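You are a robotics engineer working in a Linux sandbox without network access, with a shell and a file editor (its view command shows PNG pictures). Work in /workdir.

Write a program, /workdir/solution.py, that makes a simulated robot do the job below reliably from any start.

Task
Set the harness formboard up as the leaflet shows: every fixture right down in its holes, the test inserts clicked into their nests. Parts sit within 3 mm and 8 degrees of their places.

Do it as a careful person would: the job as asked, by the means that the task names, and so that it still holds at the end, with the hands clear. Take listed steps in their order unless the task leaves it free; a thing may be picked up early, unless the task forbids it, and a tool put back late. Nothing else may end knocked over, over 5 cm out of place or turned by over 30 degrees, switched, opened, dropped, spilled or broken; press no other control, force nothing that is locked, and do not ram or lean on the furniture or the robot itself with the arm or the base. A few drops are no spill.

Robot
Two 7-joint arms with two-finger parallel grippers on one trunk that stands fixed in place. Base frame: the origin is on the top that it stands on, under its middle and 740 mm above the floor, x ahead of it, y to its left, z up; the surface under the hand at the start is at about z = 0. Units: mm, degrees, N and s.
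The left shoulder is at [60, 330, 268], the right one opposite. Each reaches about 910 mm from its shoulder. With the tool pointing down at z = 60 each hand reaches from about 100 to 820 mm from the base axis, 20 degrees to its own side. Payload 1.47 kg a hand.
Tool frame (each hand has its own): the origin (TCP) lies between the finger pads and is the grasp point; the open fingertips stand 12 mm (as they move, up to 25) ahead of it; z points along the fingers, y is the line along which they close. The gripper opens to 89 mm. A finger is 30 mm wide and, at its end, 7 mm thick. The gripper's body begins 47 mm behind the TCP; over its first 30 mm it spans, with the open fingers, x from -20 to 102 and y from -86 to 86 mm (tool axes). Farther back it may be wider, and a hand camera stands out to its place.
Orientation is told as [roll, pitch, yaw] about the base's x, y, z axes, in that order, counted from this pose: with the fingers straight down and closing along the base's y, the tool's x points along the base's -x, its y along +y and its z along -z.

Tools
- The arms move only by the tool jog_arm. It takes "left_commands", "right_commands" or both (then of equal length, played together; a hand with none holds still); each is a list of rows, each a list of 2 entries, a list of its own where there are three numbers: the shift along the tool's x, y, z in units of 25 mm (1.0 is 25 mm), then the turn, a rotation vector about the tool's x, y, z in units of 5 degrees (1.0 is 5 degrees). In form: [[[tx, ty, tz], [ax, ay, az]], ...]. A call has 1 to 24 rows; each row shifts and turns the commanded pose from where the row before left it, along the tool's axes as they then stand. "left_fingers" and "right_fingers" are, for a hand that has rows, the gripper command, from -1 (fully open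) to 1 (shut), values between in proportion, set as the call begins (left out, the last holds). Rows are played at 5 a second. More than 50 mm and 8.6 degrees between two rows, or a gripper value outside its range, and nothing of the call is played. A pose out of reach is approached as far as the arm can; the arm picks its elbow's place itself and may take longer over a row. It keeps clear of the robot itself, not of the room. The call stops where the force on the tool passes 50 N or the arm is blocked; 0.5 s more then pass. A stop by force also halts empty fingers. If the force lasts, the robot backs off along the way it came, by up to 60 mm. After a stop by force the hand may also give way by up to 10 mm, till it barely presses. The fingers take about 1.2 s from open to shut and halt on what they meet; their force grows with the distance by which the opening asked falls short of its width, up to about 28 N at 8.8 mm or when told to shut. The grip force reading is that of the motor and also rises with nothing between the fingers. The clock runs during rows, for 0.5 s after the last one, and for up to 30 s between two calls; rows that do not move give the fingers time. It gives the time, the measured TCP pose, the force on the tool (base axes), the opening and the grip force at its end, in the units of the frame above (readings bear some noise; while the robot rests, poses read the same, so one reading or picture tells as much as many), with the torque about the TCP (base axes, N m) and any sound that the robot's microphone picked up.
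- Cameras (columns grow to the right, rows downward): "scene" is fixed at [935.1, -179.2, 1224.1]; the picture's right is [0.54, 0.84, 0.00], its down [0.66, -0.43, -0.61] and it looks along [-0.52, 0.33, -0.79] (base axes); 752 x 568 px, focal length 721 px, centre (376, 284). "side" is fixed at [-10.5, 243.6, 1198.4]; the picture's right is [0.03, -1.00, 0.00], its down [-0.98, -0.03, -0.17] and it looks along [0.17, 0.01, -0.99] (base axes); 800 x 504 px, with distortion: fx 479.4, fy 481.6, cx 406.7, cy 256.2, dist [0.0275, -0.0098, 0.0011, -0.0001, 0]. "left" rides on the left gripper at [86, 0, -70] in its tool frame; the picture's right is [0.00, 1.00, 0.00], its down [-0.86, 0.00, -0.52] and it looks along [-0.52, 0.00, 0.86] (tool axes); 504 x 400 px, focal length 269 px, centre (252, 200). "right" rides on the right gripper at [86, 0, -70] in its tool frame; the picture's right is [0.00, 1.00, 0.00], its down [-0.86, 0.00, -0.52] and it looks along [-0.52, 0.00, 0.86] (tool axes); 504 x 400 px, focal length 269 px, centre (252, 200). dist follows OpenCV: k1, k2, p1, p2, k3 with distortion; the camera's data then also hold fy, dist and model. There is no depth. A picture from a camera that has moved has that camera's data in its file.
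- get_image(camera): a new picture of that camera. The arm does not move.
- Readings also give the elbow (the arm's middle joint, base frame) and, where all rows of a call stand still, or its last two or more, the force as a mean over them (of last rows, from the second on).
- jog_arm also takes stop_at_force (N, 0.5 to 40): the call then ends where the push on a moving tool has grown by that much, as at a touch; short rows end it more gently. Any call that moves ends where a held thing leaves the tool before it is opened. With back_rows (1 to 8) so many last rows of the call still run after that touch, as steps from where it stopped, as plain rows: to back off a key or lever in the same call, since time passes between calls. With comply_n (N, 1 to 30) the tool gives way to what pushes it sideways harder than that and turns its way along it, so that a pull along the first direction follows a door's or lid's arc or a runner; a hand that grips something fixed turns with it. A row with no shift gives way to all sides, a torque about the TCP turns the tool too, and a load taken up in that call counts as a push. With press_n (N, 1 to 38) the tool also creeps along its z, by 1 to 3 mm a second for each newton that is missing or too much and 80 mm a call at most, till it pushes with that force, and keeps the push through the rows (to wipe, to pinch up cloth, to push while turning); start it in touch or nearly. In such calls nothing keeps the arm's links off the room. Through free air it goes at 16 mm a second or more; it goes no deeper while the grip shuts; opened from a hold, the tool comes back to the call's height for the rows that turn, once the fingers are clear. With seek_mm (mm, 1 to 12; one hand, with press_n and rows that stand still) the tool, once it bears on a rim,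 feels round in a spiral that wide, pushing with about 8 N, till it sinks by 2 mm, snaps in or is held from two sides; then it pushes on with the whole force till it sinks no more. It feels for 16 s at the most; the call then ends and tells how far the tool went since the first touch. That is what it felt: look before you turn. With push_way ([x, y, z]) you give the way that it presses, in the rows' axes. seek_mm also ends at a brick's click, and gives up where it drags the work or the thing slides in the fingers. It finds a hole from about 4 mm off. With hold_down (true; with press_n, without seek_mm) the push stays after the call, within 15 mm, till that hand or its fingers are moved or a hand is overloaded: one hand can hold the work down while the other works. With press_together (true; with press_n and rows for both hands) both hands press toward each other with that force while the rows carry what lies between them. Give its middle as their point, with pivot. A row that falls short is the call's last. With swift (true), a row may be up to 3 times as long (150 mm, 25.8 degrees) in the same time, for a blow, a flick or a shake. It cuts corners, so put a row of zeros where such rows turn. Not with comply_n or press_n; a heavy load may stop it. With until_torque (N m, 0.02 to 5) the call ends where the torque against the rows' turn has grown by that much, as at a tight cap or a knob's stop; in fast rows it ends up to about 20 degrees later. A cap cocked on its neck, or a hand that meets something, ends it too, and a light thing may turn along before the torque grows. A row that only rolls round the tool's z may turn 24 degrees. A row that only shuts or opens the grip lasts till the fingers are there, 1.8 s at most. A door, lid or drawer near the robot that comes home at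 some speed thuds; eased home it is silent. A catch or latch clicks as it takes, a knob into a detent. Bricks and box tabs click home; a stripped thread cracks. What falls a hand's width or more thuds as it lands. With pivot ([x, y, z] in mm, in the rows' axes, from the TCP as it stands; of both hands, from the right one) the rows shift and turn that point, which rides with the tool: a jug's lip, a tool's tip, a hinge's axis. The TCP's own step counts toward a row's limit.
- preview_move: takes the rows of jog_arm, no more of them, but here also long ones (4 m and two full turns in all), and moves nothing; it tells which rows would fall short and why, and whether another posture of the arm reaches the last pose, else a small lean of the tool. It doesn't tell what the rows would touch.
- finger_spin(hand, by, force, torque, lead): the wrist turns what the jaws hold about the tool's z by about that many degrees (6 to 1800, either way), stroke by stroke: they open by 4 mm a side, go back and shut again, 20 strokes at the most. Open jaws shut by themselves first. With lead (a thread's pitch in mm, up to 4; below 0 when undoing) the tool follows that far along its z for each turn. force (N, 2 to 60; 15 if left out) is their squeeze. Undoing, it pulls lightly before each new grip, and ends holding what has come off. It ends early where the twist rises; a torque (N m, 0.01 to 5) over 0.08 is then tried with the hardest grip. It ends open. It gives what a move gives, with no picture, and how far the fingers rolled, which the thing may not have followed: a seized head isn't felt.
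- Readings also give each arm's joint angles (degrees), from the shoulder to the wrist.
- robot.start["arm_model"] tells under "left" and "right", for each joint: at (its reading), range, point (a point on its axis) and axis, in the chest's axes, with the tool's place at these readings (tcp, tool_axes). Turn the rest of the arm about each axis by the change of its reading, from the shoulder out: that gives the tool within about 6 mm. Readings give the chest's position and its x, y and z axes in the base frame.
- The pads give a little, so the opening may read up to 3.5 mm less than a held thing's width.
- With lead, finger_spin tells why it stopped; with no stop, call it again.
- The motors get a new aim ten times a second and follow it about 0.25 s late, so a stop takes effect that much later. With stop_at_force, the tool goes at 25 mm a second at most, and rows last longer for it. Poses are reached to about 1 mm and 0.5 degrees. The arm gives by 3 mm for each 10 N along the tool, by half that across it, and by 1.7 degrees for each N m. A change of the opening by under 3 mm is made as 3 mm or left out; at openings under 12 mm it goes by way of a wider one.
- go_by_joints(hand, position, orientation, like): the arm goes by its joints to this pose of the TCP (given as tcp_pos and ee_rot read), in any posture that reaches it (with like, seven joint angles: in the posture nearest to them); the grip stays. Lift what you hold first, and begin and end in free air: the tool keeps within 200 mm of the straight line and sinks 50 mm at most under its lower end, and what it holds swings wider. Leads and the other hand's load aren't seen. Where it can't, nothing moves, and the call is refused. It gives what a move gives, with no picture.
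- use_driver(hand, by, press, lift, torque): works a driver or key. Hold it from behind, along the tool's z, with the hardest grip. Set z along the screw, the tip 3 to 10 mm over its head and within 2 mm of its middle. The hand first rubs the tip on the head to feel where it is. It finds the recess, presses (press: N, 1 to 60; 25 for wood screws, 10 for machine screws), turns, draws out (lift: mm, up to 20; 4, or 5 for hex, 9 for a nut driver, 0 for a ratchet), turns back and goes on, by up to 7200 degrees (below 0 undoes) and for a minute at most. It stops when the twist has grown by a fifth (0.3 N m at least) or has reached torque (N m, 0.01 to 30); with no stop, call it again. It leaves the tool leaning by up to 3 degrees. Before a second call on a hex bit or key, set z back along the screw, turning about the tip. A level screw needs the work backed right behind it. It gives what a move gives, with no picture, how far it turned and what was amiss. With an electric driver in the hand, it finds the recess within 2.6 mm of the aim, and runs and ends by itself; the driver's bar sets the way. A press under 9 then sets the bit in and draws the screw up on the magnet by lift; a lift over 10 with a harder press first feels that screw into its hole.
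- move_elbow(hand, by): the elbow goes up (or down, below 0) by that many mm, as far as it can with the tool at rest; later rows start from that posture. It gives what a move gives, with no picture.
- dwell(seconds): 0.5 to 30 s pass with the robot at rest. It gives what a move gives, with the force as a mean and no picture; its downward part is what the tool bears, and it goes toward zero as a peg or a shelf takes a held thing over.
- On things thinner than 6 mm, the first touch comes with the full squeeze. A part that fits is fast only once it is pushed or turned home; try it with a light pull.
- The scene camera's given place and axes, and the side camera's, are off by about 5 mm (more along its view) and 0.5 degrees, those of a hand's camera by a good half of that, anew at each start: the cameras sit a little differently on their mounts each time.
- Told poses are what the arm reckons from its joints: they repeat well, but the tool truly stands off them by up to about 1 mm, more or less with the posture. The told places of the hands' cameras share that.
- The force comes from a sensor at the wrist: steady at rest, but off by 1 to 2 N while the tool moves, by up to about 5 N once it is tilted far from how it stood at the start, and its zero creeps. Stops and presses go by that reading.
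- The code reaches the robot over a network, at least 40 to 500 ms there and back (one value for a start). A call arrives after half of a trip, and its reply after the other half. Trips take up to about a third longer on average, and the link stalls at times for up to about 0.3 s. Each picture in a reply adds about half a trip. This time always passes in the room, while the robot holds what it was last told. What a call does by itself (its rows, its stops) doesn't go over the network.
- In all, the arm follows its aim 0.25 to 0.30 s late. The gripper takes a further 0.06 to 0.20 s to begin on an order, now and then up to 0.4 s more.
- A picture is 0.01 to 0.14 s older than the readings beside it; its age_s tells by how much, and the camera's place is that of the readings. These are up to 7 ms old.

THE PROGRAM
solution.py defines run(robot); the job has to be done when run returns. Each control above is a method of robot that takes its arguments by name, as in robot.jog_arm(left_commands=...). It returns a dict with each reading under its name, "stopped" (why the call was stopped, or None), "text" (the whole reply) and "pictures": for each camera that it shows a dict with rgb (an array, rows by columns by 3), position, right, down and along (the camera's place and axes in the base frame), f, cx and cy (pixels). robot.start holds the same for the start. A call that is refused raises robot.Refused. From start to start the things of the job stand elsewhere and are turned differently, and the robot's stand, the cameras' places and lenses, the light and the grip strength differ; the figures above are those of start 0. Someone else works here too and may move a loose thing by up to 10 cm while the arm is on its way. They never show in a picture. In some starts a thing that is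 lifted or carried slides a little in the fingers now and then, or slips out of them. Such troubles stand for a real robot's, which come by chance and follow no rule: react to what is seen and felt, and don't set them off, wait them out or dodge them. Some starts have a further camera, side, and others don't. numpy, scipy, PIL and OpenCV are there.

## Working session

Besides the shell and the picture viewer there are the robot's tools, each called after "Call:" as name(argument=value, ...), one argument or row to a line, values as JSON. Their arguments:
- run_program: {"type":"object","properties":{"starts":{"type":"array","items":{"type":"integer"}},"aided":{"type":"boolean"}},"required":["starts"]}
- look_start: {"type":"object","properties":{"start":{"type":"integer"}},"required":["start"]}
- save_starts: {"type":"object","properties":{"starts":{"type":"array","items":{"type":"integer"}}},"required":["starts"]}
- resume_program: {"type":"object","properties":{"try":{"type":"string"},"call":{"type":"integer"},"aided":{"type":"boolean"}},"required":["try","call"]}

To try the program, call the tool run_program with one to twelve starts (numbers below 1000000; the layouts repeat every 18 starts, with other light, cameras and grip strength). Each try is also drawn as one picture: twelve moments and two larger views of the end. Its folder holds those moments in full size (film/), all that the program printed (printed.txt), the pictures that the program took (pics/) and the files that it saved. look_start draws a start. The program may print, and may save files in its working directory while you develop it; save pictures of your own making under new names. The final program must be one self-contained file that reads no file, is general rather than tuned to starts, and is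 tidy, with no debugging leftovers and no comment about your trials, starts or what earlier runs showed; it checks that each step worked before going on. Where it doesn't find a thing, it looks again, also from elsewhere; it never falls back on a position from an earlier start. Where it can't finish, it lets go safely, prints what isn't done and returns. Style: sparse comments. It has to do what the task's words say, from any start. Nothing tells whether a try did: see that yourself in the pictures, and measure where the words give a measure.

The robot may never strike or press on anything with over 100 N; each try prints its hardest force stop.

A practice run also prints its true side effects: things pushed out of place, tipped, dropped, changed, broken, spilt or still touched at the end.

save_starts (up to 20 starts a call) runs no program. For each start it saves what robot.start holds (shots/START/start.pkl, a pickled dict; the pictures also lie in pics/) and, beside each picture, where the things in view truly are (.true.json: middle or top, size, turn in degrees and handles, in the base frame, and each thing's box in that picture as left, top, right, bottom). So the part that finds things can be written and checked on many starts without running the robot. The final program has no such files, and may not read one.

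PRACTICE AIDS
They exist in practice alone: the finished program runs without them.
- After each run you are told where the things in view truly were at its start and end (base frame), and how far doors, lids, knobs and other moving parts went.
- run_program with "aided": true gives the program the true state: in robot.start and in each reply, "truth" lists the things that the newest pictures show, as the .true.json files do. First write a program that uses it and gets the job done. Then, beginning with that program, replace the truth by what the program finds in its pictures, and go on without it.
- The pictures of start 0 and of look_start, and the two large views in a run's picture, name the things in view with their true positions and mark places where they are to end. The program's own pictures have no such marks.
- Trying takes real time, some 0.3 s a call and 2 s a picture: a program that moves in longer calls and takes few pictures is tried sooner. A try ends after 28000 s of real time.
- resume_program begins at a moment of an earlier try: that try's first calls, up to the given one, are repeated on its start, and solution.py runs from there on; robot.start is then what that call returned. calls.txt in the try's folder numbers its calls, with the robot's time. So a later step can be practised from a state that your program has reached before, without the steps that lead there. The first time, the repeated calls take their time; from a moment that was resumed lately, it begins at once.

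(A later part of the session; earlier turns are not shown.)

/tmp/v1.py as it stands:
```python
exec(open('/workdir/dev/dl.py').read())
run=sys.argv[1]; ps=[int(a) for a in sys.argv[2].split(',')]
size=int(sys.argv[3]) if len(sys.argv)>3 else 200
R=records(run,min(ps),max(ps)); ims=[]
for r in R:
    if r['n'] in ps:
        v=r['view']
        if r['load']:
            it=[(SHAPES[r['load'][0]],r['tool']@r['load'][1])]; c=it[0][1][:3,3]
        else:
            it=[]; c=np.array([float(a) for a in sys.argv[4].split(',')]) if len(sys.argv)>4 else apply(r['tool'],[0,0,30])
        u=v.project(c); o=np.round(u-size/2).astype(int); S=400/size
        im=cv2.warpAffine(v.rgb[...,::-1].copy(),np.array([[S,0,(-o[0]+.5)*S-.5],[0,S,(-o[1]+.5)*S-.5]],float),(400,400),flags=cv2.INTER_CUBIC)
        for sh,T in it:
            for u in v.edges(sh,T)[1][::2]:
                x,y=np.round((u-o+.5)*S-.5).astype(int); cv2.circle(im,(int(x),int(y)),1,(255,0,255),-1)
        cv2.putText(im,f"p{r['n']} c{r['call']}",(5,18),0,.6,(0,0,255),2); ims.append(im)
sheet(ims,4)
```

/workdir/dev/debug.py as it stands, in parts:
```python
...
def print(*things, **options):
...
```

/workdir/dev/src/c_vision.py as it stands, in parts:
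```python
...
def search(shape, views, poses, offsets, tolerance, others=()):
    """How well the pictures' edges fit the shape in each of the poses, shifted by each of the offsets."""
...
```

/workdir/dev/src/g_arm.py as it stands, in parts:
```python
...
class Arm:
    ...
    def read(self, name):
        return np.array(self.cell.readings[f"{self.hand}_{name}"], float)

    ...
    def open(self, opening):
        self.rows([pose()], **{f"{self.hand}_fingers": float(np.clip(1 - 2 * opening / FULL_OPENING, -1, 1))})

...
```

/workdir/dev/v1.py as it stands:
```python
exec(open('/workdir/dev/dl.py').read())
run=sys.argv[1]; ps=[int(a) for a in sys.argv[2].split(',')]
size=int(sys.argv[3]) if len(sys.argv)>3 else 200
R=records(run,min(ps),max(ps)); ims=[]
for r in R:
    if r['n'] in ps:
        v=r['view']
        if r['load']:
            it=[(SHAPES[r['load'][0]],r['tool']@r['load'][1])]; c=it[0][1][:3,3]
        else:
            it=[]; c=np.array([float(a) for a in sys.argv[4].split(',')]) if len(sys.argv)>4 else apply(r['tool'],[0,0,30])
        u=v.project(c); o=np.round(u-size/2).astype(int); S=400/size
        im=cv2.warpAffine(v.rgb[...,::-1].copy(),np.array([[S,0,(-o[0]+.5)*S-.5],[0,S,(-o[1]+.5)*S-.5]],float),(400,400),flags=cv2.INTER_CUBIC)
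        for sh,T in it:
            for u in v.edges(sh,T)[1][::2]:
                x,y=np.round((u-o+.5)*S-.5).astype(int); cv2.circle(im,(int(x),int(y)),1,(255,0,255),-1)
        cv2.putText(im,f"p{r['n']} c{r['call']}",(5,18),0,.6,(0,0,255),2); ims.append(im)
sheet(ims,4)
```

```bash
cd /workdir && cat dev/src/a_geom.py dev/src/c_vision.py dev/dl.py | head -400
```

```text
"""Sets up the harness formboard: nests, inserts, posts, sleeves, orange forks, blue forks."""
import functools
import itertools
from collections import namedtuple

import cv2
import numpy as np
from numpy.lib.stride_tricks import sliding_window_view
from scipy import ndimage
from scipy.optimize import least_squares, linear_sum_assignment
from scipy.sparse.csgraph import dijkstra
from scipy.spatial import ConvexHull
from scipy.spatial.transform import Rotation

# ---------------------------------------------------------------- geometry (mm, degrees)

X, Y, Z = np.eye(3)
DOWN = np.diag([-1.0, 1.0, -1.0])
HANDS = ("left", "right")


def unit(v):
    v = np.asarray(v, float)
    return v / np.maximum(np.linalg.norm(v, axis=-1, keepdims=True), 1e-9)


def rot(axis, angle=1.0):
    return Rotation.from_rotvec(np.asarray(axis, float) * angle, degrees=True).as_matrix()


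def rotvec(R):
    return Rotation.from_matrix(R).as_rotvec(degrees=True)


def pose(p=(0, 0, 0), R=None):
    T = np.eye(4)
    T[:3, 3] = p
    if R is not None:
        T[:3, :3] = R
    return T


def inv(T):
    return pose(-T[:3, 3] @ T[:3, :3], T[:3, :3].T)


def apply(T, points):
    return np.asarray(points, float) @ T[:3, :3].T + T[:3, 3]


def shifted(T, by):
    T = T.copy()
    T[..., :3, 3] += by
    return T


def gap(A, B):
    """Distance and angle between two poses."""
    return np.linalg.norm(A[:3, 3] - B[:3, 3]), np.linalg.norm(rotvec(A[:3, :3].T @ B[:3, :3]))


def blend(A, B, s):
    turn = rotvec(A[:3, :3].T @ B[:3, :3])
    return pose(A[:3, 3] + s * (B[:3, 3] - A[:3, 3]), A[:3, :3] @ rot(turn, s))


def align(a, b):
    """The shortest rotation that takes direction a to b."""
    axis = np.cross(a, b)
    if np.linalg.norm(axis) < 1e-8:
        axis = np.cross(a, [0.31, 0.53, 0.79])
    return rot(unit(axis), angle_between(a, b))


def angle_between(a, b):
    return np.degrees(np.arccos(np.clip(unit(a) @ unit(b), -1, 1)))


def grid(*axes):
    return np.array(list(itertools.product(*axes)), float)


def all_poses(places, turns):
    return np.array([pose(p, R) for p in places for R in turns])


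# ---------------------------------------------------------------- pictures

NO_SPHERES = np.zeros((0, 4))


def sample(image, uv):
    uv = np.ascontiguousarray(uv, np.float32)
    return cv2.remap(image, uv, None, cv2.INTER_LINEAR, borderMode=cv2.BORDER_REPLICATE)


def in_sight(eye, points, things, spheres=NO_SPHERES):
    length, ray = np.linalg.norm(points - eye, axis=1), unit(points - eye)
    along = np.clip(ray @ (spheres[:, :3] - eye).T, 0, length[:, None])
    aside = ((spheres[:, :3] - eye) ** 2).sum(1) - 2 * along * (ray @ (spheres[:, :3] - eye).T) + along ** 2
    ok = (aside > spheres[:, 3] ** 2).all(1)
    for shape, T in things:
        local = inv(T)
        start, way = apply(local, eye), ray @ T[:3, :3]
        t = (np.array([shape.low, shape.high]) - start)[:, None] / np.where(way == 0, 1e-9, way)
        near = ok & (np.maximum(t.min(0).max(1), 0) < np.minimum(t.max(0).min(1), length))
        if near.any():
            ok[near] = ~shape.hides(apply(local, points[near]), start)
    return ok


# Ranges of hue, of richness (saturation, raised for bright pixels), of saturation and of brightness.
PAINTS = {"red nest": [(-14, 9), (0.62, 2), (0, 2), (0.15, 2)], "green nest": [(110, 146), (0.58, 2), (0, 2), (0.12, 2)],
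          "yellow nest": [(33, 66), (0.76, 2), (0, 2), (0.2, 2)], "orange fork": [(9, 30), (0.8, 2), (0, 2), (0.3, 2)],
          "blue fork": [(200, 250), (0.55, 2), (0.3, 2), (0.15, 2)], "insert": [(-99, 400), (0, 2), (-1, 0.17), (0.5, 2)],
          "post": [(-99, 400), (0, 2), (-1, 0.11), (0.3, 2)], "sleeve": [(-99, 400), (-1, 2), (-1, 0.14), (-1, 0.33)]}
PALE = ("insert", "post")
PAPER = np.array([221, 214, 198])


class View:
    """A picture with its camera's pose and the shapes and spheres that may stand in the way."""

    def __init__(self, picture, T, blockers=(), spheres=NO_SPHERES, slack=0.5, gain=1.0):
        self.rgb = np.asarray(picture["rgb"])[..., :3]
        self.T, self.f, self.slack, self.gain = T, picture["f"], slack, gain
        self.centre = np.array([picture["cx"], picture["cy"]]) - 0.5
        self.size = np.array(self.rgb.shape[1::-1])
        self.blockers, self.spheres, self.paints = list(blockers), spheres, {}
        self.tone = cv2.GaussianBlur(np.sqrt(self.rgb.astype(np.float32) + 12) * 16, (0, 0), 0.6)

    def paint(self, kind):
        """Where the picture has the colour of a kind of part."""
        if kind not in self.paints:
            smooth = cv2.GaussianBlur(self.rgb, (0, 0), 0.8).astype(np.float32)
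            smooth *= np.float32(1 + (self.gain - 1) * np.clip((255 - smooth) / 25, 0, 1)) / 255
            h, s, v = cv2.split(cv2.cvtColor(smooth, cv2.COLOR_RGB2HSV))
            channels = ((h + 30) % 360 - 30, s + 0.3 * v, s * v / (v + 0.04), v)
            self.paints[kind] = np.all([(c > low) & (c < high) for c, (low, high) in zip(channels, PAINTS[kind])], 0)
        return self.paints[kind]

    def shade(self):
        """Where the picture is darker than round about, thin lines aside."""
        grey = cv2.morphologyEx(self.tone.mean(2), cv2.MORPH_CLOSE, np.ones((9, 9)))
        return np.float32(grey < 0.94 * cv2.morphologyEx(grey, cv2.MORPH_CLOSE, np.ones((61, 61))))

    def cover(self, pieces, T):
        """Where the picture would show convex pieces."""
        mask = np.zeros(self.rgb.shape[:2], np.uint8)
        for piece in pieces:
            corners = np.rint(np.clip(self.project(apply(T, piece)), -2000, 2000) * 16).astype(np.int32)
            cv2.fillConvexPoly(mask, cv2.convexHull(corners), 1, shift=4)
        return mask

    @property
    def eye(self):
        return self.T[:3, 3]

    def project(self, points):
        local = (points - self.eye) @ self.T[:3, :3]
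        return local[..., :2] * (self.f / np.maximum(local[..., 2:], 1.0)) + self.centre

    def lift(self, uv, point):
        """The points that the pixels show at the depth of a point."""
        rays = np.c_[(uv - self.centre) / self.f, np.ones(len(uv))]
        return apply(self.T, rays * self.f / self.scale(point))

    def scale(self, point):
        """Pixels to the millimetre at a point."""
        return self.f / max((point - self.eye) @ self.T[:3, 2], 1.0)

    def shows(self, points, others=()):
        uv = self.project(points)
        ok = ((uv > 4) & (uv < self.size - 5)).all(1)
        ok[ok] = in_sight(self.eye, points[ok], [*self.blockers, *others], self.spheres)
        return ok

    def edges(self, shape, T, others=()):
        """The shape's visible edge samples: own-frame points, pixels, picture normals and weights."""
        index, weight = shape.outline(apply(inv(T), self.eye))
        points = apply(T, shape.points[index])
        ok = self.shows(points, others)
        index, weight, points = index[ok], weight[ok], points[ok]
        uv = self.project(points)
        along = self.project(points + shape.tangents[index] @ T[:3, :3].T) - uv
        scale = np.linalg.norm(along, axis=1)
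        weight = weight * np.minimum(1, scale * np.linalg.norm(points - self.eye, axis=1) / self.f)
        return shape.points[index], uv, unit(along)[:, ::-1] * [1, -1], weight

    def snap(self, uv, normals, reach):
        """Offset along each normal to the likeliest picture edge, and that edge's strength (0 to 1)."""
        steps = np.arange(-np.ceil(reach) - 1.5, np.ceil(reach) + 1.6, 0.5)
        line = uv[:, None] + steps[:, None] * normals[:, None]
        side = normals[:, None, ::-1] * [1, -1]
        a, b, c = (sample(self.tone, line + s * side) for s in (-1, 0, 1))
        mean = (a + b + c) / 3
        across = np.linalg.norm(mean[:, 2:] - mean[:, :-2], axis=2)
        clean = across - 0.5 * np.linalg.norm(a - c, axis=2)[:, 1:-1]
        left, mid, right = across[:, :-2], across[:, 1:-1], across[:, 2:]
        strength = np.clip((clean[:, 1:-1] - 3) / 14, 0, None) * ((mid >= left) & (mid > right))
        best = (np.sqrt(strength) * np.exp(-(steps[2:-2] / reach) ** 2)).argmax(1)
        rows = np.arange(len(uv))
        left, mid, right = left[rows, best], mid[rows, best], right[rows, best]
        fine = np.clip(0.25 * (left - right) / np.minimum(left - 2 * mid + right, -1e-6), -0.25, 0.25)
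        return steps[2:-2][best] + fine, np.minimum(strength[rows, best], 1)

    def responses(self, point, half, cell, others):
        """Edge strength in eight directions on a grid of cells (pixels wide) round a point, and the cells in sight."""
        fine = int(np.ceil(cell))
        steps = (np.arange((2 * half + 1) * fine) - (fine - 1) / 2 - half * fine) * cell / fine
        uv = self.project(point) + np.stack(np.meshgrid(steps, steps), 2)
        gy, gx = (sample(self.tone, uv + d) - sample(self.tone, uv - d) for d in ([0, 0.7], [0.7, 0]))
        across = np.stack([np.linalg.norm(gx * np.cos(a) + gy * np.sin(a), axis=2)
                           for a in np.arange(8) * np.pi / 8], 2).astype(np.float32)
        strength = np.clip((across - 1.5 * np.roll(across, 4, 2) - 4) / 16, 0, 1)
        strength = cv2.GaussianBlur(cv2.dilate(strength, np.ones((fine | 1, fine | 1))), (0, 0), 0.6 * fine)
        strength = strength[fine // 2::fine, fine // 2::fine]
        uv = uv[fine // 2::fine, fine // 2::fine]
        visible = self.shows(self.lift(uv.reshape(-1, 2), point), others).reshape(uv.shape[:2])
        return strength - 0.4 * strength.mean(2, keepdims=True), visible


def search(shape, views, poses, offsets, tolerance, others=()):
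    """How well the pictures' edges fit the shape in each of the poses, shifted by each of the offsets."""
    turns, places = poses[:, :3, :3], poses[:, :3, 3]
    centre = places.mean(0)
    scores = np.zeros((len(poses), len(offsets)), np.float32)
    for view in views:
        cell = max(1.0, tolerance * view.scale(centre))
        shifts = np.rint((view.project(centre + offsets) - view.project(centre)) / cell).astype(int)
        reach = np.abs(shifts).max()
        seen = ((view.eye - places)[:, None] @ turns)[:, 0] @ DIRECTIONS.T
        index = np.array([shape.sketch(k) for k in seen.argmax(1)])
        points = places[:, None] + shape.points[index] @ turns.transpose(0, 2, 1)
        uv = view.project(points)
        along = view.project(points + shape.tangents[index] @ turns.transpose(0, 2, 1)) - uv
        bins = np.rint(np.arctan2(along[..., 0], -along[..., 1]) * 8 / np.pi).astype(int) % 8
        cells = np.rint(np.clip((uv - view.project(centre)) / cell, -110, 110)).astype(int)
        half = np.abs(cells).max() + reach
        strength, visible = view.responses(centre, half, cell, others)
        strength[~visible] = 0.15
        windows = sliding_window_view(strength.transpose(2, 0, 1).copy(), (2 * reach + 1,) * 2, (1, 2))
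        cells += half - reach
        maps = sum(windows[bins[:, k], cells[:, k, 1], cells[:, k, 0]] for k in range(shape.detail))
        scores += maps[:, shifts[:, 1] + reach, shifts[:, 0] + reach] / shape.detail / len(views)
    return scores


def refine(shape, T, views, others=(), prior=None, reaches=(5, 4, 3, 2, 2, 1.5, 1.5)):
    """Fits the pose to picture edges. prior = (pose, axes, six sigmas along and about these axes).

    Returns the pose and the share of its edges that the pictures bear out."""
    home, axes, sigmas = prior or (T, np.eye(3), (8, 8, 8, 15, 15, 15))
    stiff = np.kron(np.eye(2), axes).T / np.array(sigmas, float)[:, None]
    shifts, support = np.zeros((len(views), 3)), 0.0
    firm = np.repeat([view.slack ** -2 for view in views], 3)
    for reach in reaches:
        H, g = np.diag(np.r_[np.zeros(6), firm] + 0.01), np.r_[np.zeros(6), -firm * shifts.ravel()]
        H[:6, :6] += stiff.T @ stiff
        g[:6] = stiff.T @ stiff @ np.r_[home[:3, 3] - T[:3, 3], rotvec(home[:3, :3] @ T[:3, :3].T)]
        found = total = 0.0
        for k, view in enumerate(views):
            seen = shifted(T, shifts[k])
            points, uv, normals, weight = view.edges(shape, seen, others)
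            if len(uv) < 3:
                continue
            offset, strength = view.snap(uv, normals, reach)
            world = apply(seen, points)
            local = (world - view.eye) @ view.T[:3, :3]
            pull = np.c_[normals, -np.sum(normals * local[:, :2], 1) / local[:, 2]] * view.f / local[:, 2:]
            pull = pull @ view.T[:3, :3].T
            J = np.zeros((len(uv), len(g)))
            J[:, :3], J[:, 3:6] = pull, np.radians(np.cross(world - seen[:3, 3], pull))
            J[:, 6 + 3 * k:9 + 3 * k] = pull
            w = 2 * weight * strength / (1 + (offset / (0.35 * reach)) ** 2)
            H += J.T @ (J * w[:, None])
            g += J.T @ (w * offset)
            found += np.sum(weight * strength * np.exp(-(offset / 1.2) ** 2))
            total += weight.sum()
        step = np.linalg.solve(H, g)
        T = pose(T[:3, 3] + step[:3], rot(step[3:6]) @ T[:3, :3])
        shifts += step[6:].reshape(-1, 3)
        support = found / max(total, 12)
    return T, support
import pickle,glob,json,time,sys
for _f in sorted(glob.glob('/workdir/dev/src/[a-y]_*.py')): exec(compile(open(_f).read(),_f,'exec'))
def note(*t): print(*(np.round(x,2) if isinstance(x,np.ndarray) else x for x in t),flush=True)
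np.set_printoptions(suppress=True,precision=2,linewidth=170)
def told(c): return pose(c['position'],Rotation.from_matrix(np.c_[c['right'],c['down'],c['along']]).as_matrix())
def tool(d,h): return pose(d[h+'_tcp_pos'],Rotation.from_euler('xyz',d[h+'_ee_rot'],degrees=True).as_matrix()@DOWN)
def overlay(view,items,size=140,S=3,centre=None,flip=False):
    c=view.project(items[0][1][:3,3] if centre is None else centre); o=np.round(c-size/2).astype(int)
    im=cv2.warpAffine(view.rgb[...,::-1].copy(),np.array([[S,0,(-o[0]+.5)*S-.5],[0,S,(-o[1]+.5)*S-.5]],float),(int(size*S),int(size*S)),flags=cv2.INTER_CUBIC)
    for sh,T in items:
        for u in view.edges(sh,T)[1]:
            x,y=np.round((u-o+.5)*S-.5).astype(int); cv2.circle(im,(int(x),int(y)),1,(255,0,255),-1)
    return im
def sheet(ims,cols,name='dev/v/a.png'):
    ims=list(ims)
    while len(ims)%cols: ims.append(np.zeros_like(ims[0]))
    cv2.imwrite('/workdir/'+name,np.vstack([np.hstack(ims[i:i+cols]) for i in range(0,len(ims),cols)]))
def picfile(f):
    c=json.load(open(f[:-4]+'.json')); c=c.get('camera',c) if isinstance(c.get('camera'),dict) else c
    c['rgb']=cv2.imread(f)[...,::-1].copy(); return c
def draw(view,items,S=1.0,others=()):
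    im=cv2.resize(view.rgb[...,::-1],None,fx=S,fy=S,interpolation=cv2.INTER_CUBIC)
    for sh,T in items:
        for u in view.edges(sh,T,others)[1]:
            x,y=np.round((u+.5)*S-.5).astype(int); cv2.circle(im,(int(x),int(y)),1 if S>1.3 else 0,(255,0,255),-1)
    return im
def undump(d):
    v=View(dict(rgb=d['rgb'],f=d['f'],cx=d['centre'][0]+.5,cy=d['centre'][1]+.5),d['T'],[(globals()[n],T) for n,T in d['blockers']],d['spheres'],d['slack'],d.get('gain',1.0)); return v
def data(n):
    return pickle.load(open(sorted(glob.glob(f'/workdir/runs/*_start{n}/data.pkl'))[-1],'rb'))
def kind_of(t):
    n=t['name']; return next(k for k in SHAPES if all(w in n for w in k.split()))
def furn(d): return [(BOARD,d['board']),*((RACK,d['board']@pose([0,y,0])) for y in (-365,365))]
STARTS=(0,1,2,4,5,7,9,10,13,16)
def records(run,first=0,last=260):
    """(record, View) for each hand picture of a run folder."""
    out=[]; f=open(f'/workdir/runs/{run}/views.pkl','rb')
    files=sorted((x for h in HANDS for x in glob.glob(f'/workdir/runs/{run}/pics/*_{h}.png') if '/000_' not in x),key=lambda x:int(x.split('/')[-1].split('_')[0]))
    while True:
        try: r=pickle.load(f)
        except EOFError: break
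        fs=files[len(out):len(out)+1]; assert not fs or r['hand'] in fs[0]
        if r['n']>last: break
        fs=fs if r['n']>=first else []
        r['rgb']=cv2.imread(fs[0])[...,::-1].copy() if fs else None
        r['view']=undump(r) if fs else None
        out.append(r)
    return out
def rec_things(r,but=None):
    th=[(BOARD,r['board']),*((RACK,T) for T in r['racks']),(LEAFLET,r['leaflet'])]
    return th+[(SHAPES[k],T) for k,T,s,f in r['parts'] if but is None or np.linalg.norm(T[:3,3]-but)>12]
```

```bash
cd /workdir && grep -n "load\|plan\|pick\|lower\|seek\|  in \|sits\|TROUBLE\|another" runs/018_start28/log.txt | sed -E 's/ t[0-9]+ w[0-9]+\]/]/; s/  +/ /g' | cut -c1-180 | sed -n 1,70p; python dev/v1.py 018_start28 58,59,60,61,62,63,64,65 200
```

```text
23:[c178 p42] plan red nest [ 300.38 -574.33 19.77] [0. 0. 1.] slot 0 cost 1.4
24:[c183 p43] pick red nest right 40 3.0 tilt 0 seen [-0.45 -0.43 0.08] 0.5 0.83 0.94 
27:[c194 p44] load 1 [-1.01 -0.52 0.51] [ 0.26 -0.34 -0.19] 0.82
28:[c197 p44] lower [ 0.35 0.26 14.78] False height 7.78 rise 0.5 [ 0.1 1.6 -0.7]
29:[c197 p44] in [-0.07 0.54 7.78] 0.5
31:[c203 p45] sits red nest 1 [-0.31 -0.1 -1.23] 0.72 0.88
32:[c203 p45] plan green nest [ 190.29 -574.52 19.96] [0. 0. 1.] slot 1 cost 1.0
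33:[c208 p46] pick green nest right 48 6.0 tilt 0 seen [0.03 0.42 0. ] 0.2 0.85 0.9 
36:[c219 p47] load 1 [-1.04 -0.52 0.24] [-0.25 0.93 -0.22] 0.83
37:[c221 p47] lower [ 0.01 0.24 14.3 ] True height 0.4 rise 0.5 [ 0.3 -0.1 -0.1]
38:[c221 p47] in [-0.06 -0.25 0.4 ] 0.34
40:[c227 p48] sits green nest 1 [-0.67 -0.13 -2.31] 0.73 0.84
41:[c230 p49] sits green nest 2 [-0.28 -0.05 -1.65] 0.36 0.88
42:[c230 p49] plan yellow nest [ 245.53 -574.59 20.15] [-0. 0. 1.] slot 2 cost 1.4
43:[c234 p50] pick yellow nest right 48 6.0 tilt 15 seen [-0.3 0.43 0.03] 0.2 0.89 0.96 
46:[c246 p51] load 1 [-0.18 -0.72 0.06] [0.16 0.04 0.2 ] 0.84
47:[c248 p51] lower [ 0.26 0.1 14.66] True height 0.16 rise 0.5 [ 0.1 -0.1 0.7]
48:[c248 p51] in [0.29 0.11 0.16] 0.06
50:[c254 p52] sits yellow nest 1 [-0.37 0.22 -0.21] 1.82 0.77
51:[c254 p52] plan insert [ 425.36 -699.08 14.27] [0. 1. 0.] slot 3 cost 2.8
52:[c259 p53] pick insert right 22 6.0 tilt 60 seen [-0.44 -0.36 0.26] 1.0 0.79 0.85 
55:[c271 p54] load 1 [-0.28 -0.6 1.04] [-0.33 2.8 0.16] 0.76
56:[c283 p55] load 2 [-1.13 -0.79 1.93] [0.84 1.89 0.04] 0.71
57:[c285 p55] lower [ 0.32 -0.07 13.87] False height 10.37 rise 2.0 [0.3 0. 0.1]
59:[c286 p55] seek [ 0.62 -0.17 0.37]
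60:[c286 p55] in [-0.18 -0.24 0.9 ] 1.6
62:[c292 p56] sits insert 1 [ 0.32 -0.38 -0.49] 1.95 0.72
63:[c295 p57] sits insert 2 [ 0.24 -0.26 -0.48] 2.09 0.69
68:[c308 p58] plan insert [ 278.49 -728.12 11.57] [1. 0. 0.] slot 4 cost 3.2
69:[c314 p59] pick insert right 28 6.0 tilt 30 seen [1.48 0.7 0.54] 0.7 0.7 0.68 
72:[c326 p60] load 1 [-1.38 -0.38 10.06] [-0.07 22.91 -0.17] 0.71
74:[c334 p61] load 1 [0.9 0.02 0.22] [-0.26 0.35 0.14] 0.79
75:[c337 p61] lower [ 0.25 0.35 13.78] False height 2.38 rise 2.0 [0.5 0. 0.9]
76:[c337 p61] in [0.22 0.2 2.44] 0.22
78:[c343 p62] sits insert 1 [ 0.13 -0.6 10.01] 4.92 0.57
79:[c347 p63] sits insert 2 [ 0.22 -1.18 3.56] 3.88 0.38
80:[c350 p64] sits insert 3 [ 0.16 -0.32 1.58] 1.78 0.28
81:[c350 p64] sits insert 3 [ 0.16 -0.32 1.58] 1.78 0.28
82:[c350 p64] TROUBLE the insert is not right down in its seat
98:[c482 p99] plan insert [ 194.84 -730.11 11.22] [ 1. -0. 0.] slot 4 cost inf
100:[c487 p100] pick insert right 28 6.0 tilt 45 seen [0.34 0.78 0.29] 0.6 0.72 0.98 
104:[c504 p101] load 1 [-5.8 -0.28 4.16] [-0.11 -5.7 -0.14] 0.76
105:[c518 p102] load 2 [-2.25 -0.48 2.74] [-0.62 1.7 0.63] 0.69
109:[c530 p104] plan insert [206.81 143.28 31.29] [-0. 0. 1.] slot 4 cost 0.8
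110:[c534 p105] pick insert right 22 6.0 tilt 0 seen [0.27 0.22 0.05] 0.4 0.78 0.51 
112:[c546 p105] TROUBLE the insert met something over its seat
114:[c553 p106] load 1 [-0.1 -0.38 -0.18] [ 0.48 -0.76 -0.87] 0.65
118:[c565 p108] plan insert [205.55 140.9 31.31] [-0. 0. 1.] slot 4 cost 0.8
119:[c569 p109] pick insert right 22 6.0 tilt 0 seen [-0.57 -0. 0.24] 0.5 0.75 0.62 
121:[c581 p109] TROUBLE the insert met something over its seat
123:[c588 p110] load 1 [ 0.22 -0.56 0.01] [-0.24 -0.56 -0.23] 0.73
127:[c600 p112] plan insert [565.02 96.23 15.44] [ 0. -0. 1.] slot 4 cost 0.8
128:[c604 p113] pick insert right 22 6.0 tilt 0 seen [-0.26 -0.16 0.32] 0.6 0.71 0.67 
130:[c613 p113] TROUBLE the insert met something over its seat
132:[c620 p114] load 1 [-0.15 -0.14 0.49] [ 0.6 0.03 -1.66] 0.62
136:[c632 p116] plan insert [564.44 95.61 15.44] [-0. -0. 1.] slot 4 cost 0.8
137:[c636 p117] pick insert right 22 6.0 tilt 0 seen [ 0.08 -0.05 0.27] 0.6 0.71 0.58 
139:[c646 p117] TROUBLE the insert met something over its seat
141:[c653 p118] load 1 [-1.4 -0.61 1.7 ] [-0.02 0.67 0.32] 0.62
142:[c665 p119] load 2 [-0.41 -0.55 0.34] [0.33 0.54 0.76] 0.69
146:[c677 p121] plan insert [565.48 95.56 15.39] [-0. -0. 1.] slot 4 cost 0.8
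147:[c681 p122] pick insert right 22 6.0 tilt 0 seen [-0.11 -0.07 0.34] 0.4 0.69 0.63 
149:[c693 p122] TROUBLE the insert met something over its seat
151:[c699 p123] load 1 [-0.74 -0.6 5.13] [ 0.07 -0.77 0.16] 0.71
155:[c711 p125] plan insert [ 340.48 -790.03 15.45] [-0. 0. 1.] slot 4 cost 0.8
156:[c715 p126] pick insert right 22 6.0 tilt 0 seen [ 0.28 -0.3 0.21] 0.9 0.74 0.53 
158:[c725 p126] TROUBLE the insert met something over its seat
160:[c732 p127] load 1 [-0.55 -0.38 0.05] [ 1.72 0.09 -1.6 ] 0.64
164:[c744 p129] plan insert [564.73 95.83 15.42] [ 0. -0. 1.] slot 4 cost 0.8
165:[c748 p130] pick insert right 22 6.0 tilt 0 seen [ 0.26 -0.21 0.24] 0.6 0.7 0.62 
```

View /workdir/dev/v/a.png

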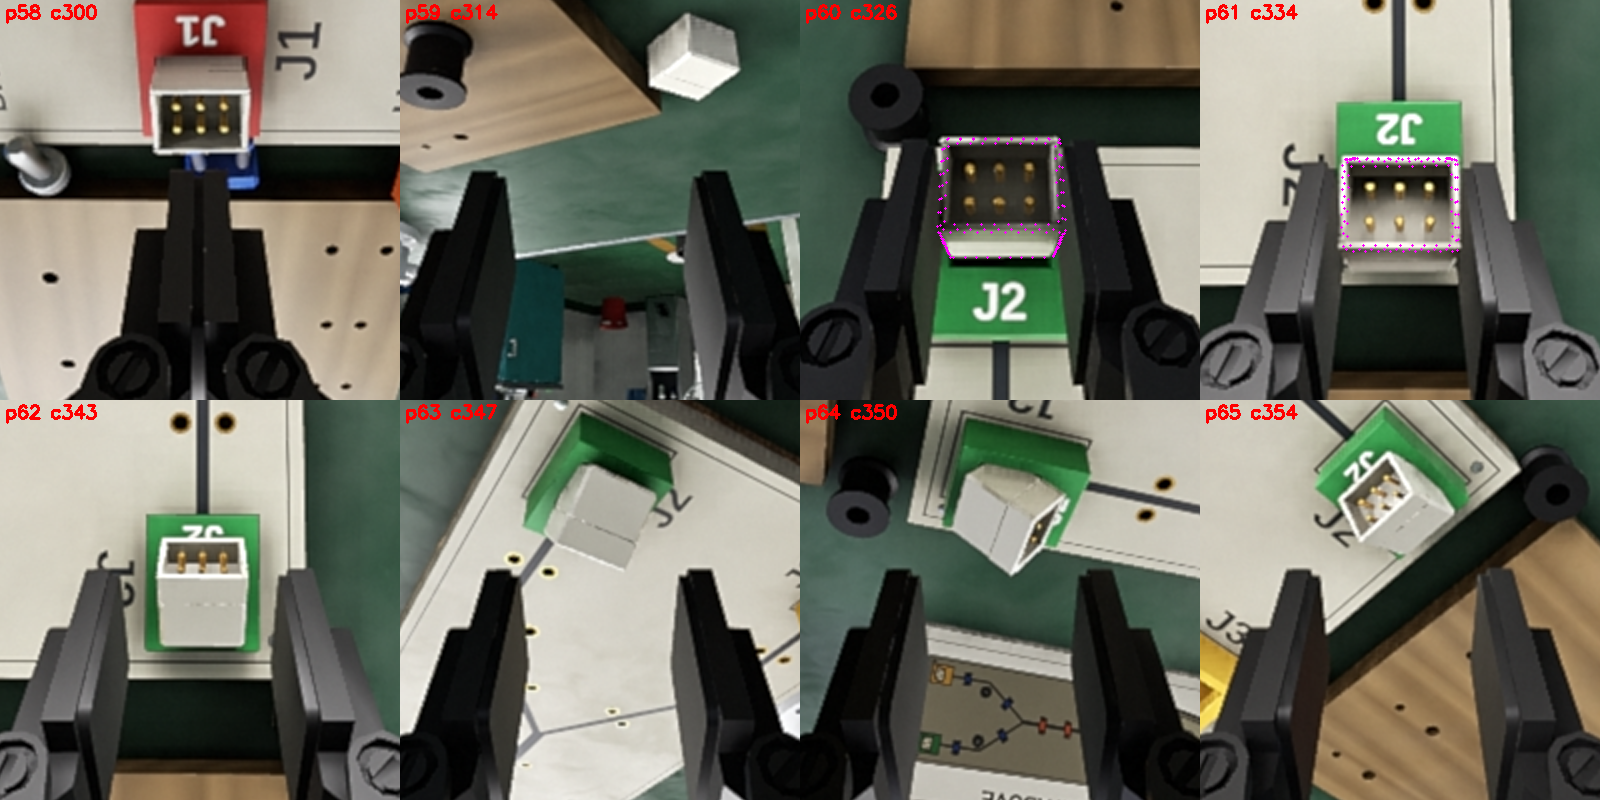

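```bash
cd /workdir && python - <<'E'
import re,glob
import numpy as np
for f in sorted(glob.glob('runs/018_start*/log.txt')):
    L=open(f).read().split('\n'); pick=''; 
    for i,l in enumerate(L):
        if '] pick ' in l: pick=' '.join(l.split('] pick ')[1].split(' seen')[0].split())
        m=re.search(r'\[c(\d+) p(\d+).*load (\d) \[(.*?)\] \[(.*?)\] ([\d.]+)',l)
        if m and m[3]=='1':
            d=np.array(m[4].split(),float); r=np.array(m[5].split(),float)
            m2=None
            for l2 in L[i+1:i+4]:
                m2=m2 or re.search(r'load 2 \[(.*?)\] \[(.*?)\] ([\d.]+)',l2)
            big=np.linalg.norm(d)>2.5 or np.linalg.norm(r)>5
            if m2:
                d2=np.array(m2[1].split(),float); r2=np.array(m2[2].split(),float)
                big|=np.linalg.norm(d2)>2.5 or np.linalg.norm(r2)>5
            seek='seek' in ' '.join(L[i-3:i])
            if big and int(m[1])<1500: print(f[9:16],'p'+m[2],pick,'SEEK'*seek,'| 1:',d[[0,2]].round(1),r[1].round(0),m[6], *(('| 2:',d2[[0,2]].round(1),r2[1].round(0),m2[3]) if m2 else ()))
E
```

```text
start20 p51 insert right 28 6.0 tilt 45  | 1: [0.9 3.4] 17.0 0.67 | 2: [-0.4  0.2] 1.0 0.69
start20 p67 insert right 28 6.0 tilt 15  | 1: [-5.1  6.6] -13.0 0.62 | 2: [-1.3  1.4] -1.0 0.68
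start20 p72 insert left 28 6.0 tilt 45  | 1: [-0.7  4.3] 8.0 0.7 | 2: [ 0.4 -0.3] -0.0 0.75
start20 p78 post left 10 6.0 tilt 0  | 1: [-12.1   6.4] -7.0 0.68 | 2: [-1.2  0.5] 1.0 0.67
start21 p54 insert left 28 6.0 tilt 45  | 1: [-2.8  3.6] -1.0 0.67 | 2: [-2.4  2.3] -1.0 0.71
start23 p54 insert right 28 6.0 tilt 45  | 1: [-0.7  3.2] 8.0 0.69 | 2: [-0.9  1.5] 0.0 0.77
start23 p80 insert right 28 6.0 tilt 45  | 1: [-1.2  3.8] 5.0 0.69 | 2: [-0.3  1.6] 1.0 0.62
start24 p39 red nest right 48 6.0 tilt 10  | 1: [-1.5  2.4] 0.0 0.63 | 2: [-2.   2.9] -0.0 0.65
start24 p52 yellow nest left 48 6.0 tilt 20  | 1: [-1.6  2.4] 0.0 0.83
start24 p62 insert right 22 6.0 tilt 15  | 1: [-1.7  3.6] 1.0 0.62 | 2: [-1.1  2.9] 1.0 0.68
start24 p69 insert right 28 6.0 tilt 30  | 1: [-1.7 12. ] 25.0 0.63 | 2: [ 0.3 -0.1] -1.0 0.65
start24 p79 post left 10 3.0 tilt 53 SEEK | 1: [-0.9 -1.6] 3.0 0.6 | 2: [ 1.4 -2.8] 3.0 0.5
start24 p81 post left 10 3.0 tilt 53  | 1: [-3.4  2.3] -6.0 0.55 | 2: [-3.4  2.2] -5.0 0.58
start24 p89 sleeve right 26.8 6.0 tilt 15  | 1: [-1.1 -2.2] 1.0 0.6 | 2: [-0.3 -3.3] 1.0 0.6
start24 p104 blue fork right 30 6.0 tilt 0  | 1: [-1.8  4.8] 1.0 0.51 | 2: [-1.1  4. ] 0.0 0.52
start26 p57 insert left 28 6.0 tilt 45  | 1: [-4.6  5.8] -0.0 0.65 | 2: [-1.1  1.9] -1.0 0.69
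start26 p63 insert left 28 3.0 tilt 45  | 1: [-3.   4.8] 1.0 0.63 | 2: [-1.3  2.4] -1.0 0.75
start26 p66 insert left 28 3.0 tilt 45 SEEK | 1: [-0.2 -0.2] 1.0 0.67 | 2: [ 1.6 -1.9] 1.0 0.72
start26 p76 insert left 28 6.0 tilt 60  | 1: [-3.2  4.3] -1.0 0.67 | 2: [-1.1  1.8] 2.0 0.68
start27 p60 insert right 28 6.0 tilt 45  | 1: [-3.5  4.3] 0.0 0.54 | 2: [-1.2  1.6] 0.0 0.59
start27 p71 post left 10 6.0 tilt 0  | 1: [-12.3   8.4] -14.0 0.57 | 2: [-0.6  0.4] 0.0 0.61
start27 p75 post left 10 6.0 tilt 0  | 1: [-5.8  6. ] 7.0 0.57 | 2: [ 0.3 -0.5] -1.0 0.62
start27 p79 sleeve right 26.8 6.0 tilt 0  | 1: [-0.2 -2.4] -1.0 0.5 | 2: [ 0.4 -3. ] -2.0 0.54
start28 p60 insert right 28 6.0 tilt 30  | 1: [-1.4 10.1] 23.0 0.71
start28 p101 insert right 28 6.0 tilt 45  | 1: [-5.8  4.2] -6.0 0.76 | 2: [-2.2  2.7] 2.0 0.69
start28 p123 insert right 22 6.0 tilt 0  | 1: [-0.7  5.1] -1.0 0.71
start28 p131 insert right 22 6.0 tilt 0  | 1: [0.  4.2] -0.0 0.6 | 2: [0.4 3.3] 3.0 0.51
start28 p161 orange fork right 38 6.0 tilt 45  | 1: [ 1.1 -4.1] 23.0 0.51 | 2: [-2.8  3.5] 2.0 0.63
start28 p175 blue fork right 30 6.0 tilt 22  | 1: [-8.4  5. ] -26.0 0.43 | 2: [-0.4  4.3] 2.0 0.49
start28 p192 insert right 22 6.0 tilt 0  | 1: [-9.1 11.7] -5.0 0.52
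start28 p200 insert right 22 6.0 tilt 0  | 1: [-2.1  4.3] -0.0 0.6
start29 p59 insert left 28 6.0 tilt 30  | 1: [-1.5  5.8] 13.0 0.78 | 2: [ 0.  -0.5] -0.0 0.72
start29 p66 insert right 28 6.0 tilt 30 SEEK | 1: [1.3 0.8] 3.0 0.55 | 2: [2.8 1.9] 3.0 0.67
start29 p86 post right 10 6.0 tilt 0  | 1: [-9.8  4. ] -9.0 0.68 | 2: [-0.4  0.2] 0.0 0.58
start29 p88 post right 10 6.0 tilt 0 SEEK | 1: [-10.2   5.7] -4.0 0.69 | 2: [ 0.4 -0.6] 0.0 0.55
start31 p53 insert right 28 6.0 tilt 30  | 1: [-4.5 14. ] 23.0 0.8
start31 p90 insert right 28 6.0 tilt 45  | 1: [1.1 4.2] 16.0 0.7 | 2: [-0.2  1.8] 2.0 0.66
start32 p66 insert right 28 6.0 tilt 30  | 1: [-1.8 11.4] 24.0 0.74
start34 p64 insert left 28 6.0 tilt 45  | 1: [-1.7  3.3] 0.0 0.6 | 2: [-1.   1.7] -0.0 0.7
start34 p66 insert left 28 6.0 tilt 45 SEEK | 1: [0.1 0.5] 0.0 0.7 | 2: [2.  1.5] 7.0 0.57
start35 p62 insert right 28 6.0 tilt 45  | 1: [-0.6  3.2] 14.0 0.69 | 2: [-1.9  1.3] -0.0 0.76
start35 p82 insert left 28 6.0 tilt 45  | 1: [-0.8  5.1] 13.0 0.58 | 2: [-0.2  1.1] 1.0 0.72
start35 p88 post left 10 6.0 tilt 0  | 1: [-12.7   7.9] -6.0 0.67 | 2: [0.8 0.1] 1.0 0.63
start35 p92 post left 10 6.0 tilt 0  | 1: [-14.3   9.9] -13.0 0.59 | 2: [ 0.1 -0. ] 0.0 0.64
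start35 p99 sleeve left 26.8 6.0 tilt 45  | 1: [-1.6  3. ] 3.0 0.74 | 2: [-1.7  2.8] 2.0 0.72
```

```bash
cd /workdir && cat dev/src/b_models.py; for s in 20 21 23 24 26 27 34 35; do echo == $s $(tail -1 runs/018_start$s/log.txt | cut -c1-60); grep TROUBLE runs/018_start$s/log.txt | sed -E 's/ t[0-9]+ w[0-9]+\]/]/; s/TROUBLE //' | head -12; done
```

```text
# ---------------------------------------------------------------- shapes

def block(x, y, z, chamfer=0.0):
    """Corners of a box from its (low, high) ranges; a single number is a half size."""
    box = np.array([(-s, s) if np.isscalar(s) else s for s in (x, y, z)], float)
    inner = box + [chamfer, -chamfer]
    return np.unique(np.vstack([grid(*np.where(np.eye(3)[k, :, None], box, inner)) for k in range(3)]), axis=0)


def ring(r, z, x=0.0, y=0.0, sides=16):
    a = np.arange(sides) * 2 * np.pi / sides
    return np.c_[x + r * np.cos(a), y + r * np.sin(a), np.full(sides, z)]


def lathe(profile, x=0.0, y=0.0, sides=16):
    return np.vstack([ring(r, z, x, y, sides) for r, z in profile])


def prism(outline, y):
    return np.array([(x, side, z) for x, z in outline for side in y], float)


def frame(x, y, z):
    return np.array([[x[0], y[0], z], [x[1], y[0], z], [x[1], y[1], z], [x[0], y[1], z]], float)


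def stripe(a, b, width, z):
    side = unit([a[1] - b[1], b[0] - a[0]]) * width / 2
    return [np.c_[np.array([a, b]) + s * side, [z, z]] for s in (1, -1)]


def sphere_points(n):
    z, a = 1 - (2 * np.arange(n) + 1) / n, np.arange(n) * np.pi * (3 - 5 ** 0.5)
    return np.c_[np.sqrt(1 - z * z) * np.cos(a), np.sqrt(1 - z * z) * np.sin(a), z]


DIRECTIONS = sphere_points(300)


class Shape:
    """Convex pieces (the first `painted` bear the colour) and drawn marks, sampled for matching with pictures."""

    def __init__(self, pieces, marks=(), painted=None, spacing=1.5, detail=64, bold=1.0):
        self.pieces, self.painted, self.detail = pieces, pieces[:painted], detail
        planes, self.starts, edges, self.solids = [], [], [], []
        for vertices in pieces:
            hull = ConvexHull(vertices)
            _, first, face = np.unique(hull.equations.round(4) + 0.0, axis=0, return_index=True, return_inverse=True)
            self.starts.append(len(planes))
            face = face.ravel() + len(planes)
            planes += list(hull.equations[first])
            for i, neighbours in enumerate(hull.neighbors):
                for k, j in enumerate(neighbours):
                    if face[i] < face[j]:
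                        a, b = vertices[np.delete(hull.simplices[i], k)]
                        bend = angle_between(planes[face[i]][:3], planes[face[j]][:3])
                        edges.append((a, b, face[i], face[j], 0.4 * (bend > 70) + 0.15 * (bend > 40)))
            low, high = vertices.min(0), vertices.max(0)
            middle, half = (low + high) / 2, (high - low) / 2
            turned = np.hypot(*(vertices - middle)[:, :2].T).max() < 1.02 * half[0]
            self.solids.append((middle, half, turned))
        self.planes = np.array(planes)
        for line in marks:
            face = int(np.abs(np.c_[line, np.ones(len(line))] @ self.planes.T).max(0).argmin())
            pairs = zip(line, np.roll(line, -1, 0)) if len(line) > 2 else [line]
            edges += [(a, b, face, face, bold) for a, b in pairs]
        samples = []
        for a, b, f, g, crease in edges:
            length = np.linalg.norm(b - a)
            n = max(1, round(length / spacing))
            samples += [[*(a + (b - a) * (i + 0.5) / n), *unit(b - a), f, g, crease, length / n / spacing]
                        for i in range(n)]
        samples = np.array(samples)
        self.points, self.tangents, self.faces = samples[:, :3], samples[:, 3:6], samples[:, 6:8].astype(int)
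        self.creases, self.lengths = samples[:, 8], samples[:, 9]
        self.vertices = np.vstack(pieces)
        self.radius = np.linalg.norm(self.vertices, axis=1).max()
        self.low, self.high = self.vertices.min(0), self.vertices.max(0)
        self.sketches = {}

    def hides(self, points, eye, shrink=0.15):
        """Which of the points (own frame) this shape hides from the eye."""
        near = points @ self.planes[:, :3].T + self.planes[:, 3] + shrink
        far = self.planes[:, :3] @ eye + self.planes[:, 3] + shrink
        t = near / np.where(near == far, 1e-9, near - far)
        enter = np.where(near > 0, np.where(far > 0, 9, t), 0)
        leave = np.where((near <= 0) & (far > 0), t, 1)
        return (np.maximum.reduceat(enter, self.starts, 1) < np.minimum.reduceat(leave, self.starts, 1)).any(1)

    def outline(self, eye):
        """Indices and weights of the edge samples that the eye (own frame) sees."""
        front = (self.planes[:, :3] @ eye + self.planes[:, 3] > 0)[self.faces].sum(1)
        weight = np.where(front == 1, 1.0, (front == 2) * self.creases) * self.lengths
        index = np.flatnonzero(weight)
        index = index[~self.hides(self.points[index], eye)]
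        return index, weight[index]

    def sketch(self, direction):
        """A fixed number of evenly spread edge samples as seen from one of DIRECTIONS."""
        if direction not in self.sketches:
            index, weight = self.outline(DIRECTIONS[direction] * 7 * self.radius)
            share = np.cumsum(weight) / weight.sum()
            self.sketches[direction] = index[np.searchsorted(share, (np.arange(self.detail) + 0.5) / self.detail)]
        return self.sketches[direction]

    def distance(self, points):
        """Distance from points (own frame) to the boxes and cylinders round the pieces."""
        best = np.full(len(points), np.inf)
        for middle, half, turned in self.solids:
            d = np.abs(points - middle)
            d = np.c_[np.hypot(d[:, 0], d[:, 1]), d[:, 2]] - half[1:] if turned else d - half
            best = np.minimum(best, np.sqrt((np.maximum(d, 0) ** 2).sum(1)) + np.minimum(d.max(1), 0))
        return best


class Stand(Shape):
    """A shape of slanted pieces, whose distance goes by its faces."""

    def distance(self, points):
        return np.maximum.reduceat(points @ self.planes[:, :3].T + self.planes[:, 3], self.starts, 1).min(1)


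def fork_shape(span):
    base = block(8, span + 6, (-19.5, -5.5), 1.45)
    caps = [lathe([(2.7, 23.7), (4, 25.6), (4, 29.5), (2.1, 31.5)], 0, y, 12) for y in (-span, span)]
    prongs = [lathe([(2.5, -6), (2.5, 24)], 0, y, 12) for y in (-span, span)]
    pins = [lathe([(2.2, -31.5), (2.9, -30.3), (2.9, -19)], 0, y, 12) for y in (-span, span)]
    return Shape([base, *caps, *prongs, *pins], painted=3)


NEST = Shape([block(24, 20, (-4, 16)), lathe([(3.2, -16), (3.9, -14.8), (3.9, -3)], 13.5, 0, 12),
              lathe([(1.8, -16), (2.4, -14.8), (2.4, -3)], -13.5, 0, 12)],
             [frame((-6.5, 16.5), (-14.5, 14.5), 16)], painted=1)
INSERT = Shape([block(11, 14, 15, 0.6)], [frame((-9.4, 9.4), (-12.5, 12.5), 15)])
POST = Shape([lathe([(9.5, -17), (9.5, -8), (8.5, -7)], sides=20), lathe([(5, -8), (5, 26.5), (3, 29)]),
              lathe([(3.2, -29), (3.9, -27.8), (3.9, -16)], sides=12)], painted=2)
SLEEVE = Shape([lathe([(13.4, s * 13), (13.4, s * 11), (11.2, s * 9.5)], sides=24) for s in (-1, 1)]
               + [lathe([(11.2, -12), (11.2, 12)], sides=24)], [ring(5.3, 13), ring(5.3, -13)])
WIDE_FORK, NARROW_FORK = fork_shape(13), fork_shape(9)

BOARD_TOP, RACK_TOP = 28.0, 16.0
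PINS = {NEST: [(13.5, 0, 8.3), (-13.5, 0, 5.3)], POST: [(0, 0, 8.3)],
        WIDE_FORK: [(0, 13, 6.2), (0, -13, 6.2)], NARROW_FORK: [(0, 9, 6.2), (0, -9, 6.2)]}
# The leaflet's plan in the board's frame, in its order: part, place, turn.
PLAN = [("red nest", (0, 200, 32), 90), ("green nest", (75, -203, 32), -90), ("yellow nest", (-75, -203, 32), -90),
        ("insert", (0, 205, 52), 90), ("insert", (75, -208, 52), -90), ("insert", (-75, -208, 52), -90),
        ("post", (54, -92, 45), 0), ("post", (-54, -92, 45), 0),
        ("sleeve", (54, -92, 51), 0), ("sleeve", (-54, -92, 51), 0),
        ("orange fork", (0, 125, 47.5), 90), ("orange fork", (0, 60, 47.5), 90),
        ("blue fork", (35.5, -35, 47.5), -51.7), ("blue fork", (-35.5, -35, 47.5), 51.7),
        ("blue fork", (75, -140, 47.5), 90), ("blue fork", (-75, -140, 47.5), 90)]
SHAPES = {"red nest": NEST, "green nest": NEST, "yellow nest": NEST, "insert": INSERT, "post": POST,
          "sleeve": SLEEVE, "orange fork": WIDE_FORK, "blue fork": NARROW_FORK}


def board_shape():
    marks = stripe((0, 14), (0, 176), 8.6, BOARD_TOP)
    for x in (-75, 75):
        marks += stripe((0.08 * x, 2.4), (x, -85), 5, BOARD_TOP) + stripe((x, -86), (x, -178), 5, BOARD_TOP)
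    for name, place, turn in PLAN:
        for x, y, bore in PINS.get(SHAPES[name], ()):
            marks.append(ring(bore / 2, BOARD_TOP, *(place + rot(Z, turn) @ [x, y, 0])[:2], 10))
    slabs = [block(115.2, 240.4, (20, BOARD_TOP)), block(115, 240, (0, 20))]
    return Shape(slabs, marks, spacing=3, detail=300, bold=3)


BOARD = board_shape()
RACK = Shape([block(115, 85, (0, RACK_TOP))], spacing=4, detail=100)
LEAFLET = Stand([prism([(-96.5, 2), (-93, 0), (58, 263), (54.5, 265)], (-210, 210)), block(96.5, 210, (0, 2))]
                + [prism([(-90, 2), (85, 2), (22, 200)], (y - 2, y + 2)) for y in (-125, 125)], spacing=6, detail=200)
COLUMN = Shape([lathe([(63, 0), (63, 12)]), lathe([(50, 0), (50, 230)]), block((-100, -40), 25, (0, 45))], spacing=50)
GUARDED_COLUMN = Shape([*COLUMN.pieces, lathe([(56, 0), (56, 60)], 12)], spacing=50)
MAST = Stand([lathe([(48, 0), (48, 45), (40, 85)]), block((-115, 52), 26, (70, 125), 8),
              np.vstack([ring(20, 100, -12), ring(20, 1000, -226)])], spacing=50)
FINGER = Shape([block(15, (0, 7), (-42, 0)), block(9, (0, 14), (-42, -11)), block(9, (0, 22), (-60, -36))], spacing=50)
== 20 [c910 p132 t1662 w1812] PRINT All parts are seated.
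[c321 p56] the right arm was stopped on its way: stopped (right hand): the held thing left the tool; the commanded pose is now the measured one
[c670 p92] the orange fork did not come up
[c696 p97] the orange fork was not gripped
== 21 [c778 p117 t1676 w1828] PRINT All parts are seated.
== 23 [c827 p125 t1465 w1743] PRINT All parts are seated.
[c232 p45] the yellow nest did not come up
[c334 p59] the right arm was stopped on its way: stopped (right hand): the held thing left the tool; the commanded pose is now the measured one
[c429 p74] the right arm was stopped on its way: stopped (right hand): the held thing left the tool; the commanded pose is now the measured one
[c769 p112] the right arm can't come down there
== 24 [c935 p129 t1807 w1923] PRINT All parts are seated.
== 26 [c2644 p541 t5024 w4389] PRINT Not done: post
[c805 p125] the post is not right down in its seat
[c1084 p185] no loose post was found
[c1240 p219] no way was found to move the post
[c1366 p252] no way was found to move the post
[c1501 p284] no way was found to move the post
[c1538 p295] no way was found to move the post
[c1659 p323] no way was found to move the post
[c1867 p370] no way was found to move the post
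[c2026 p407] no way was found to move the post
[c2347 p474] no way was found to move the post
[c2640 p541] no loose post was found
== 27 [c787 p114 t1417 w1653] PRINT All parts are seated.
== 34 [c853 p120 t1678 w1873] PRINT All parts are seated.
== 35 [c1008 p146 t2054 w2145] PRINT All parts are seated.
[c433 p69] the insert was not gripped
```

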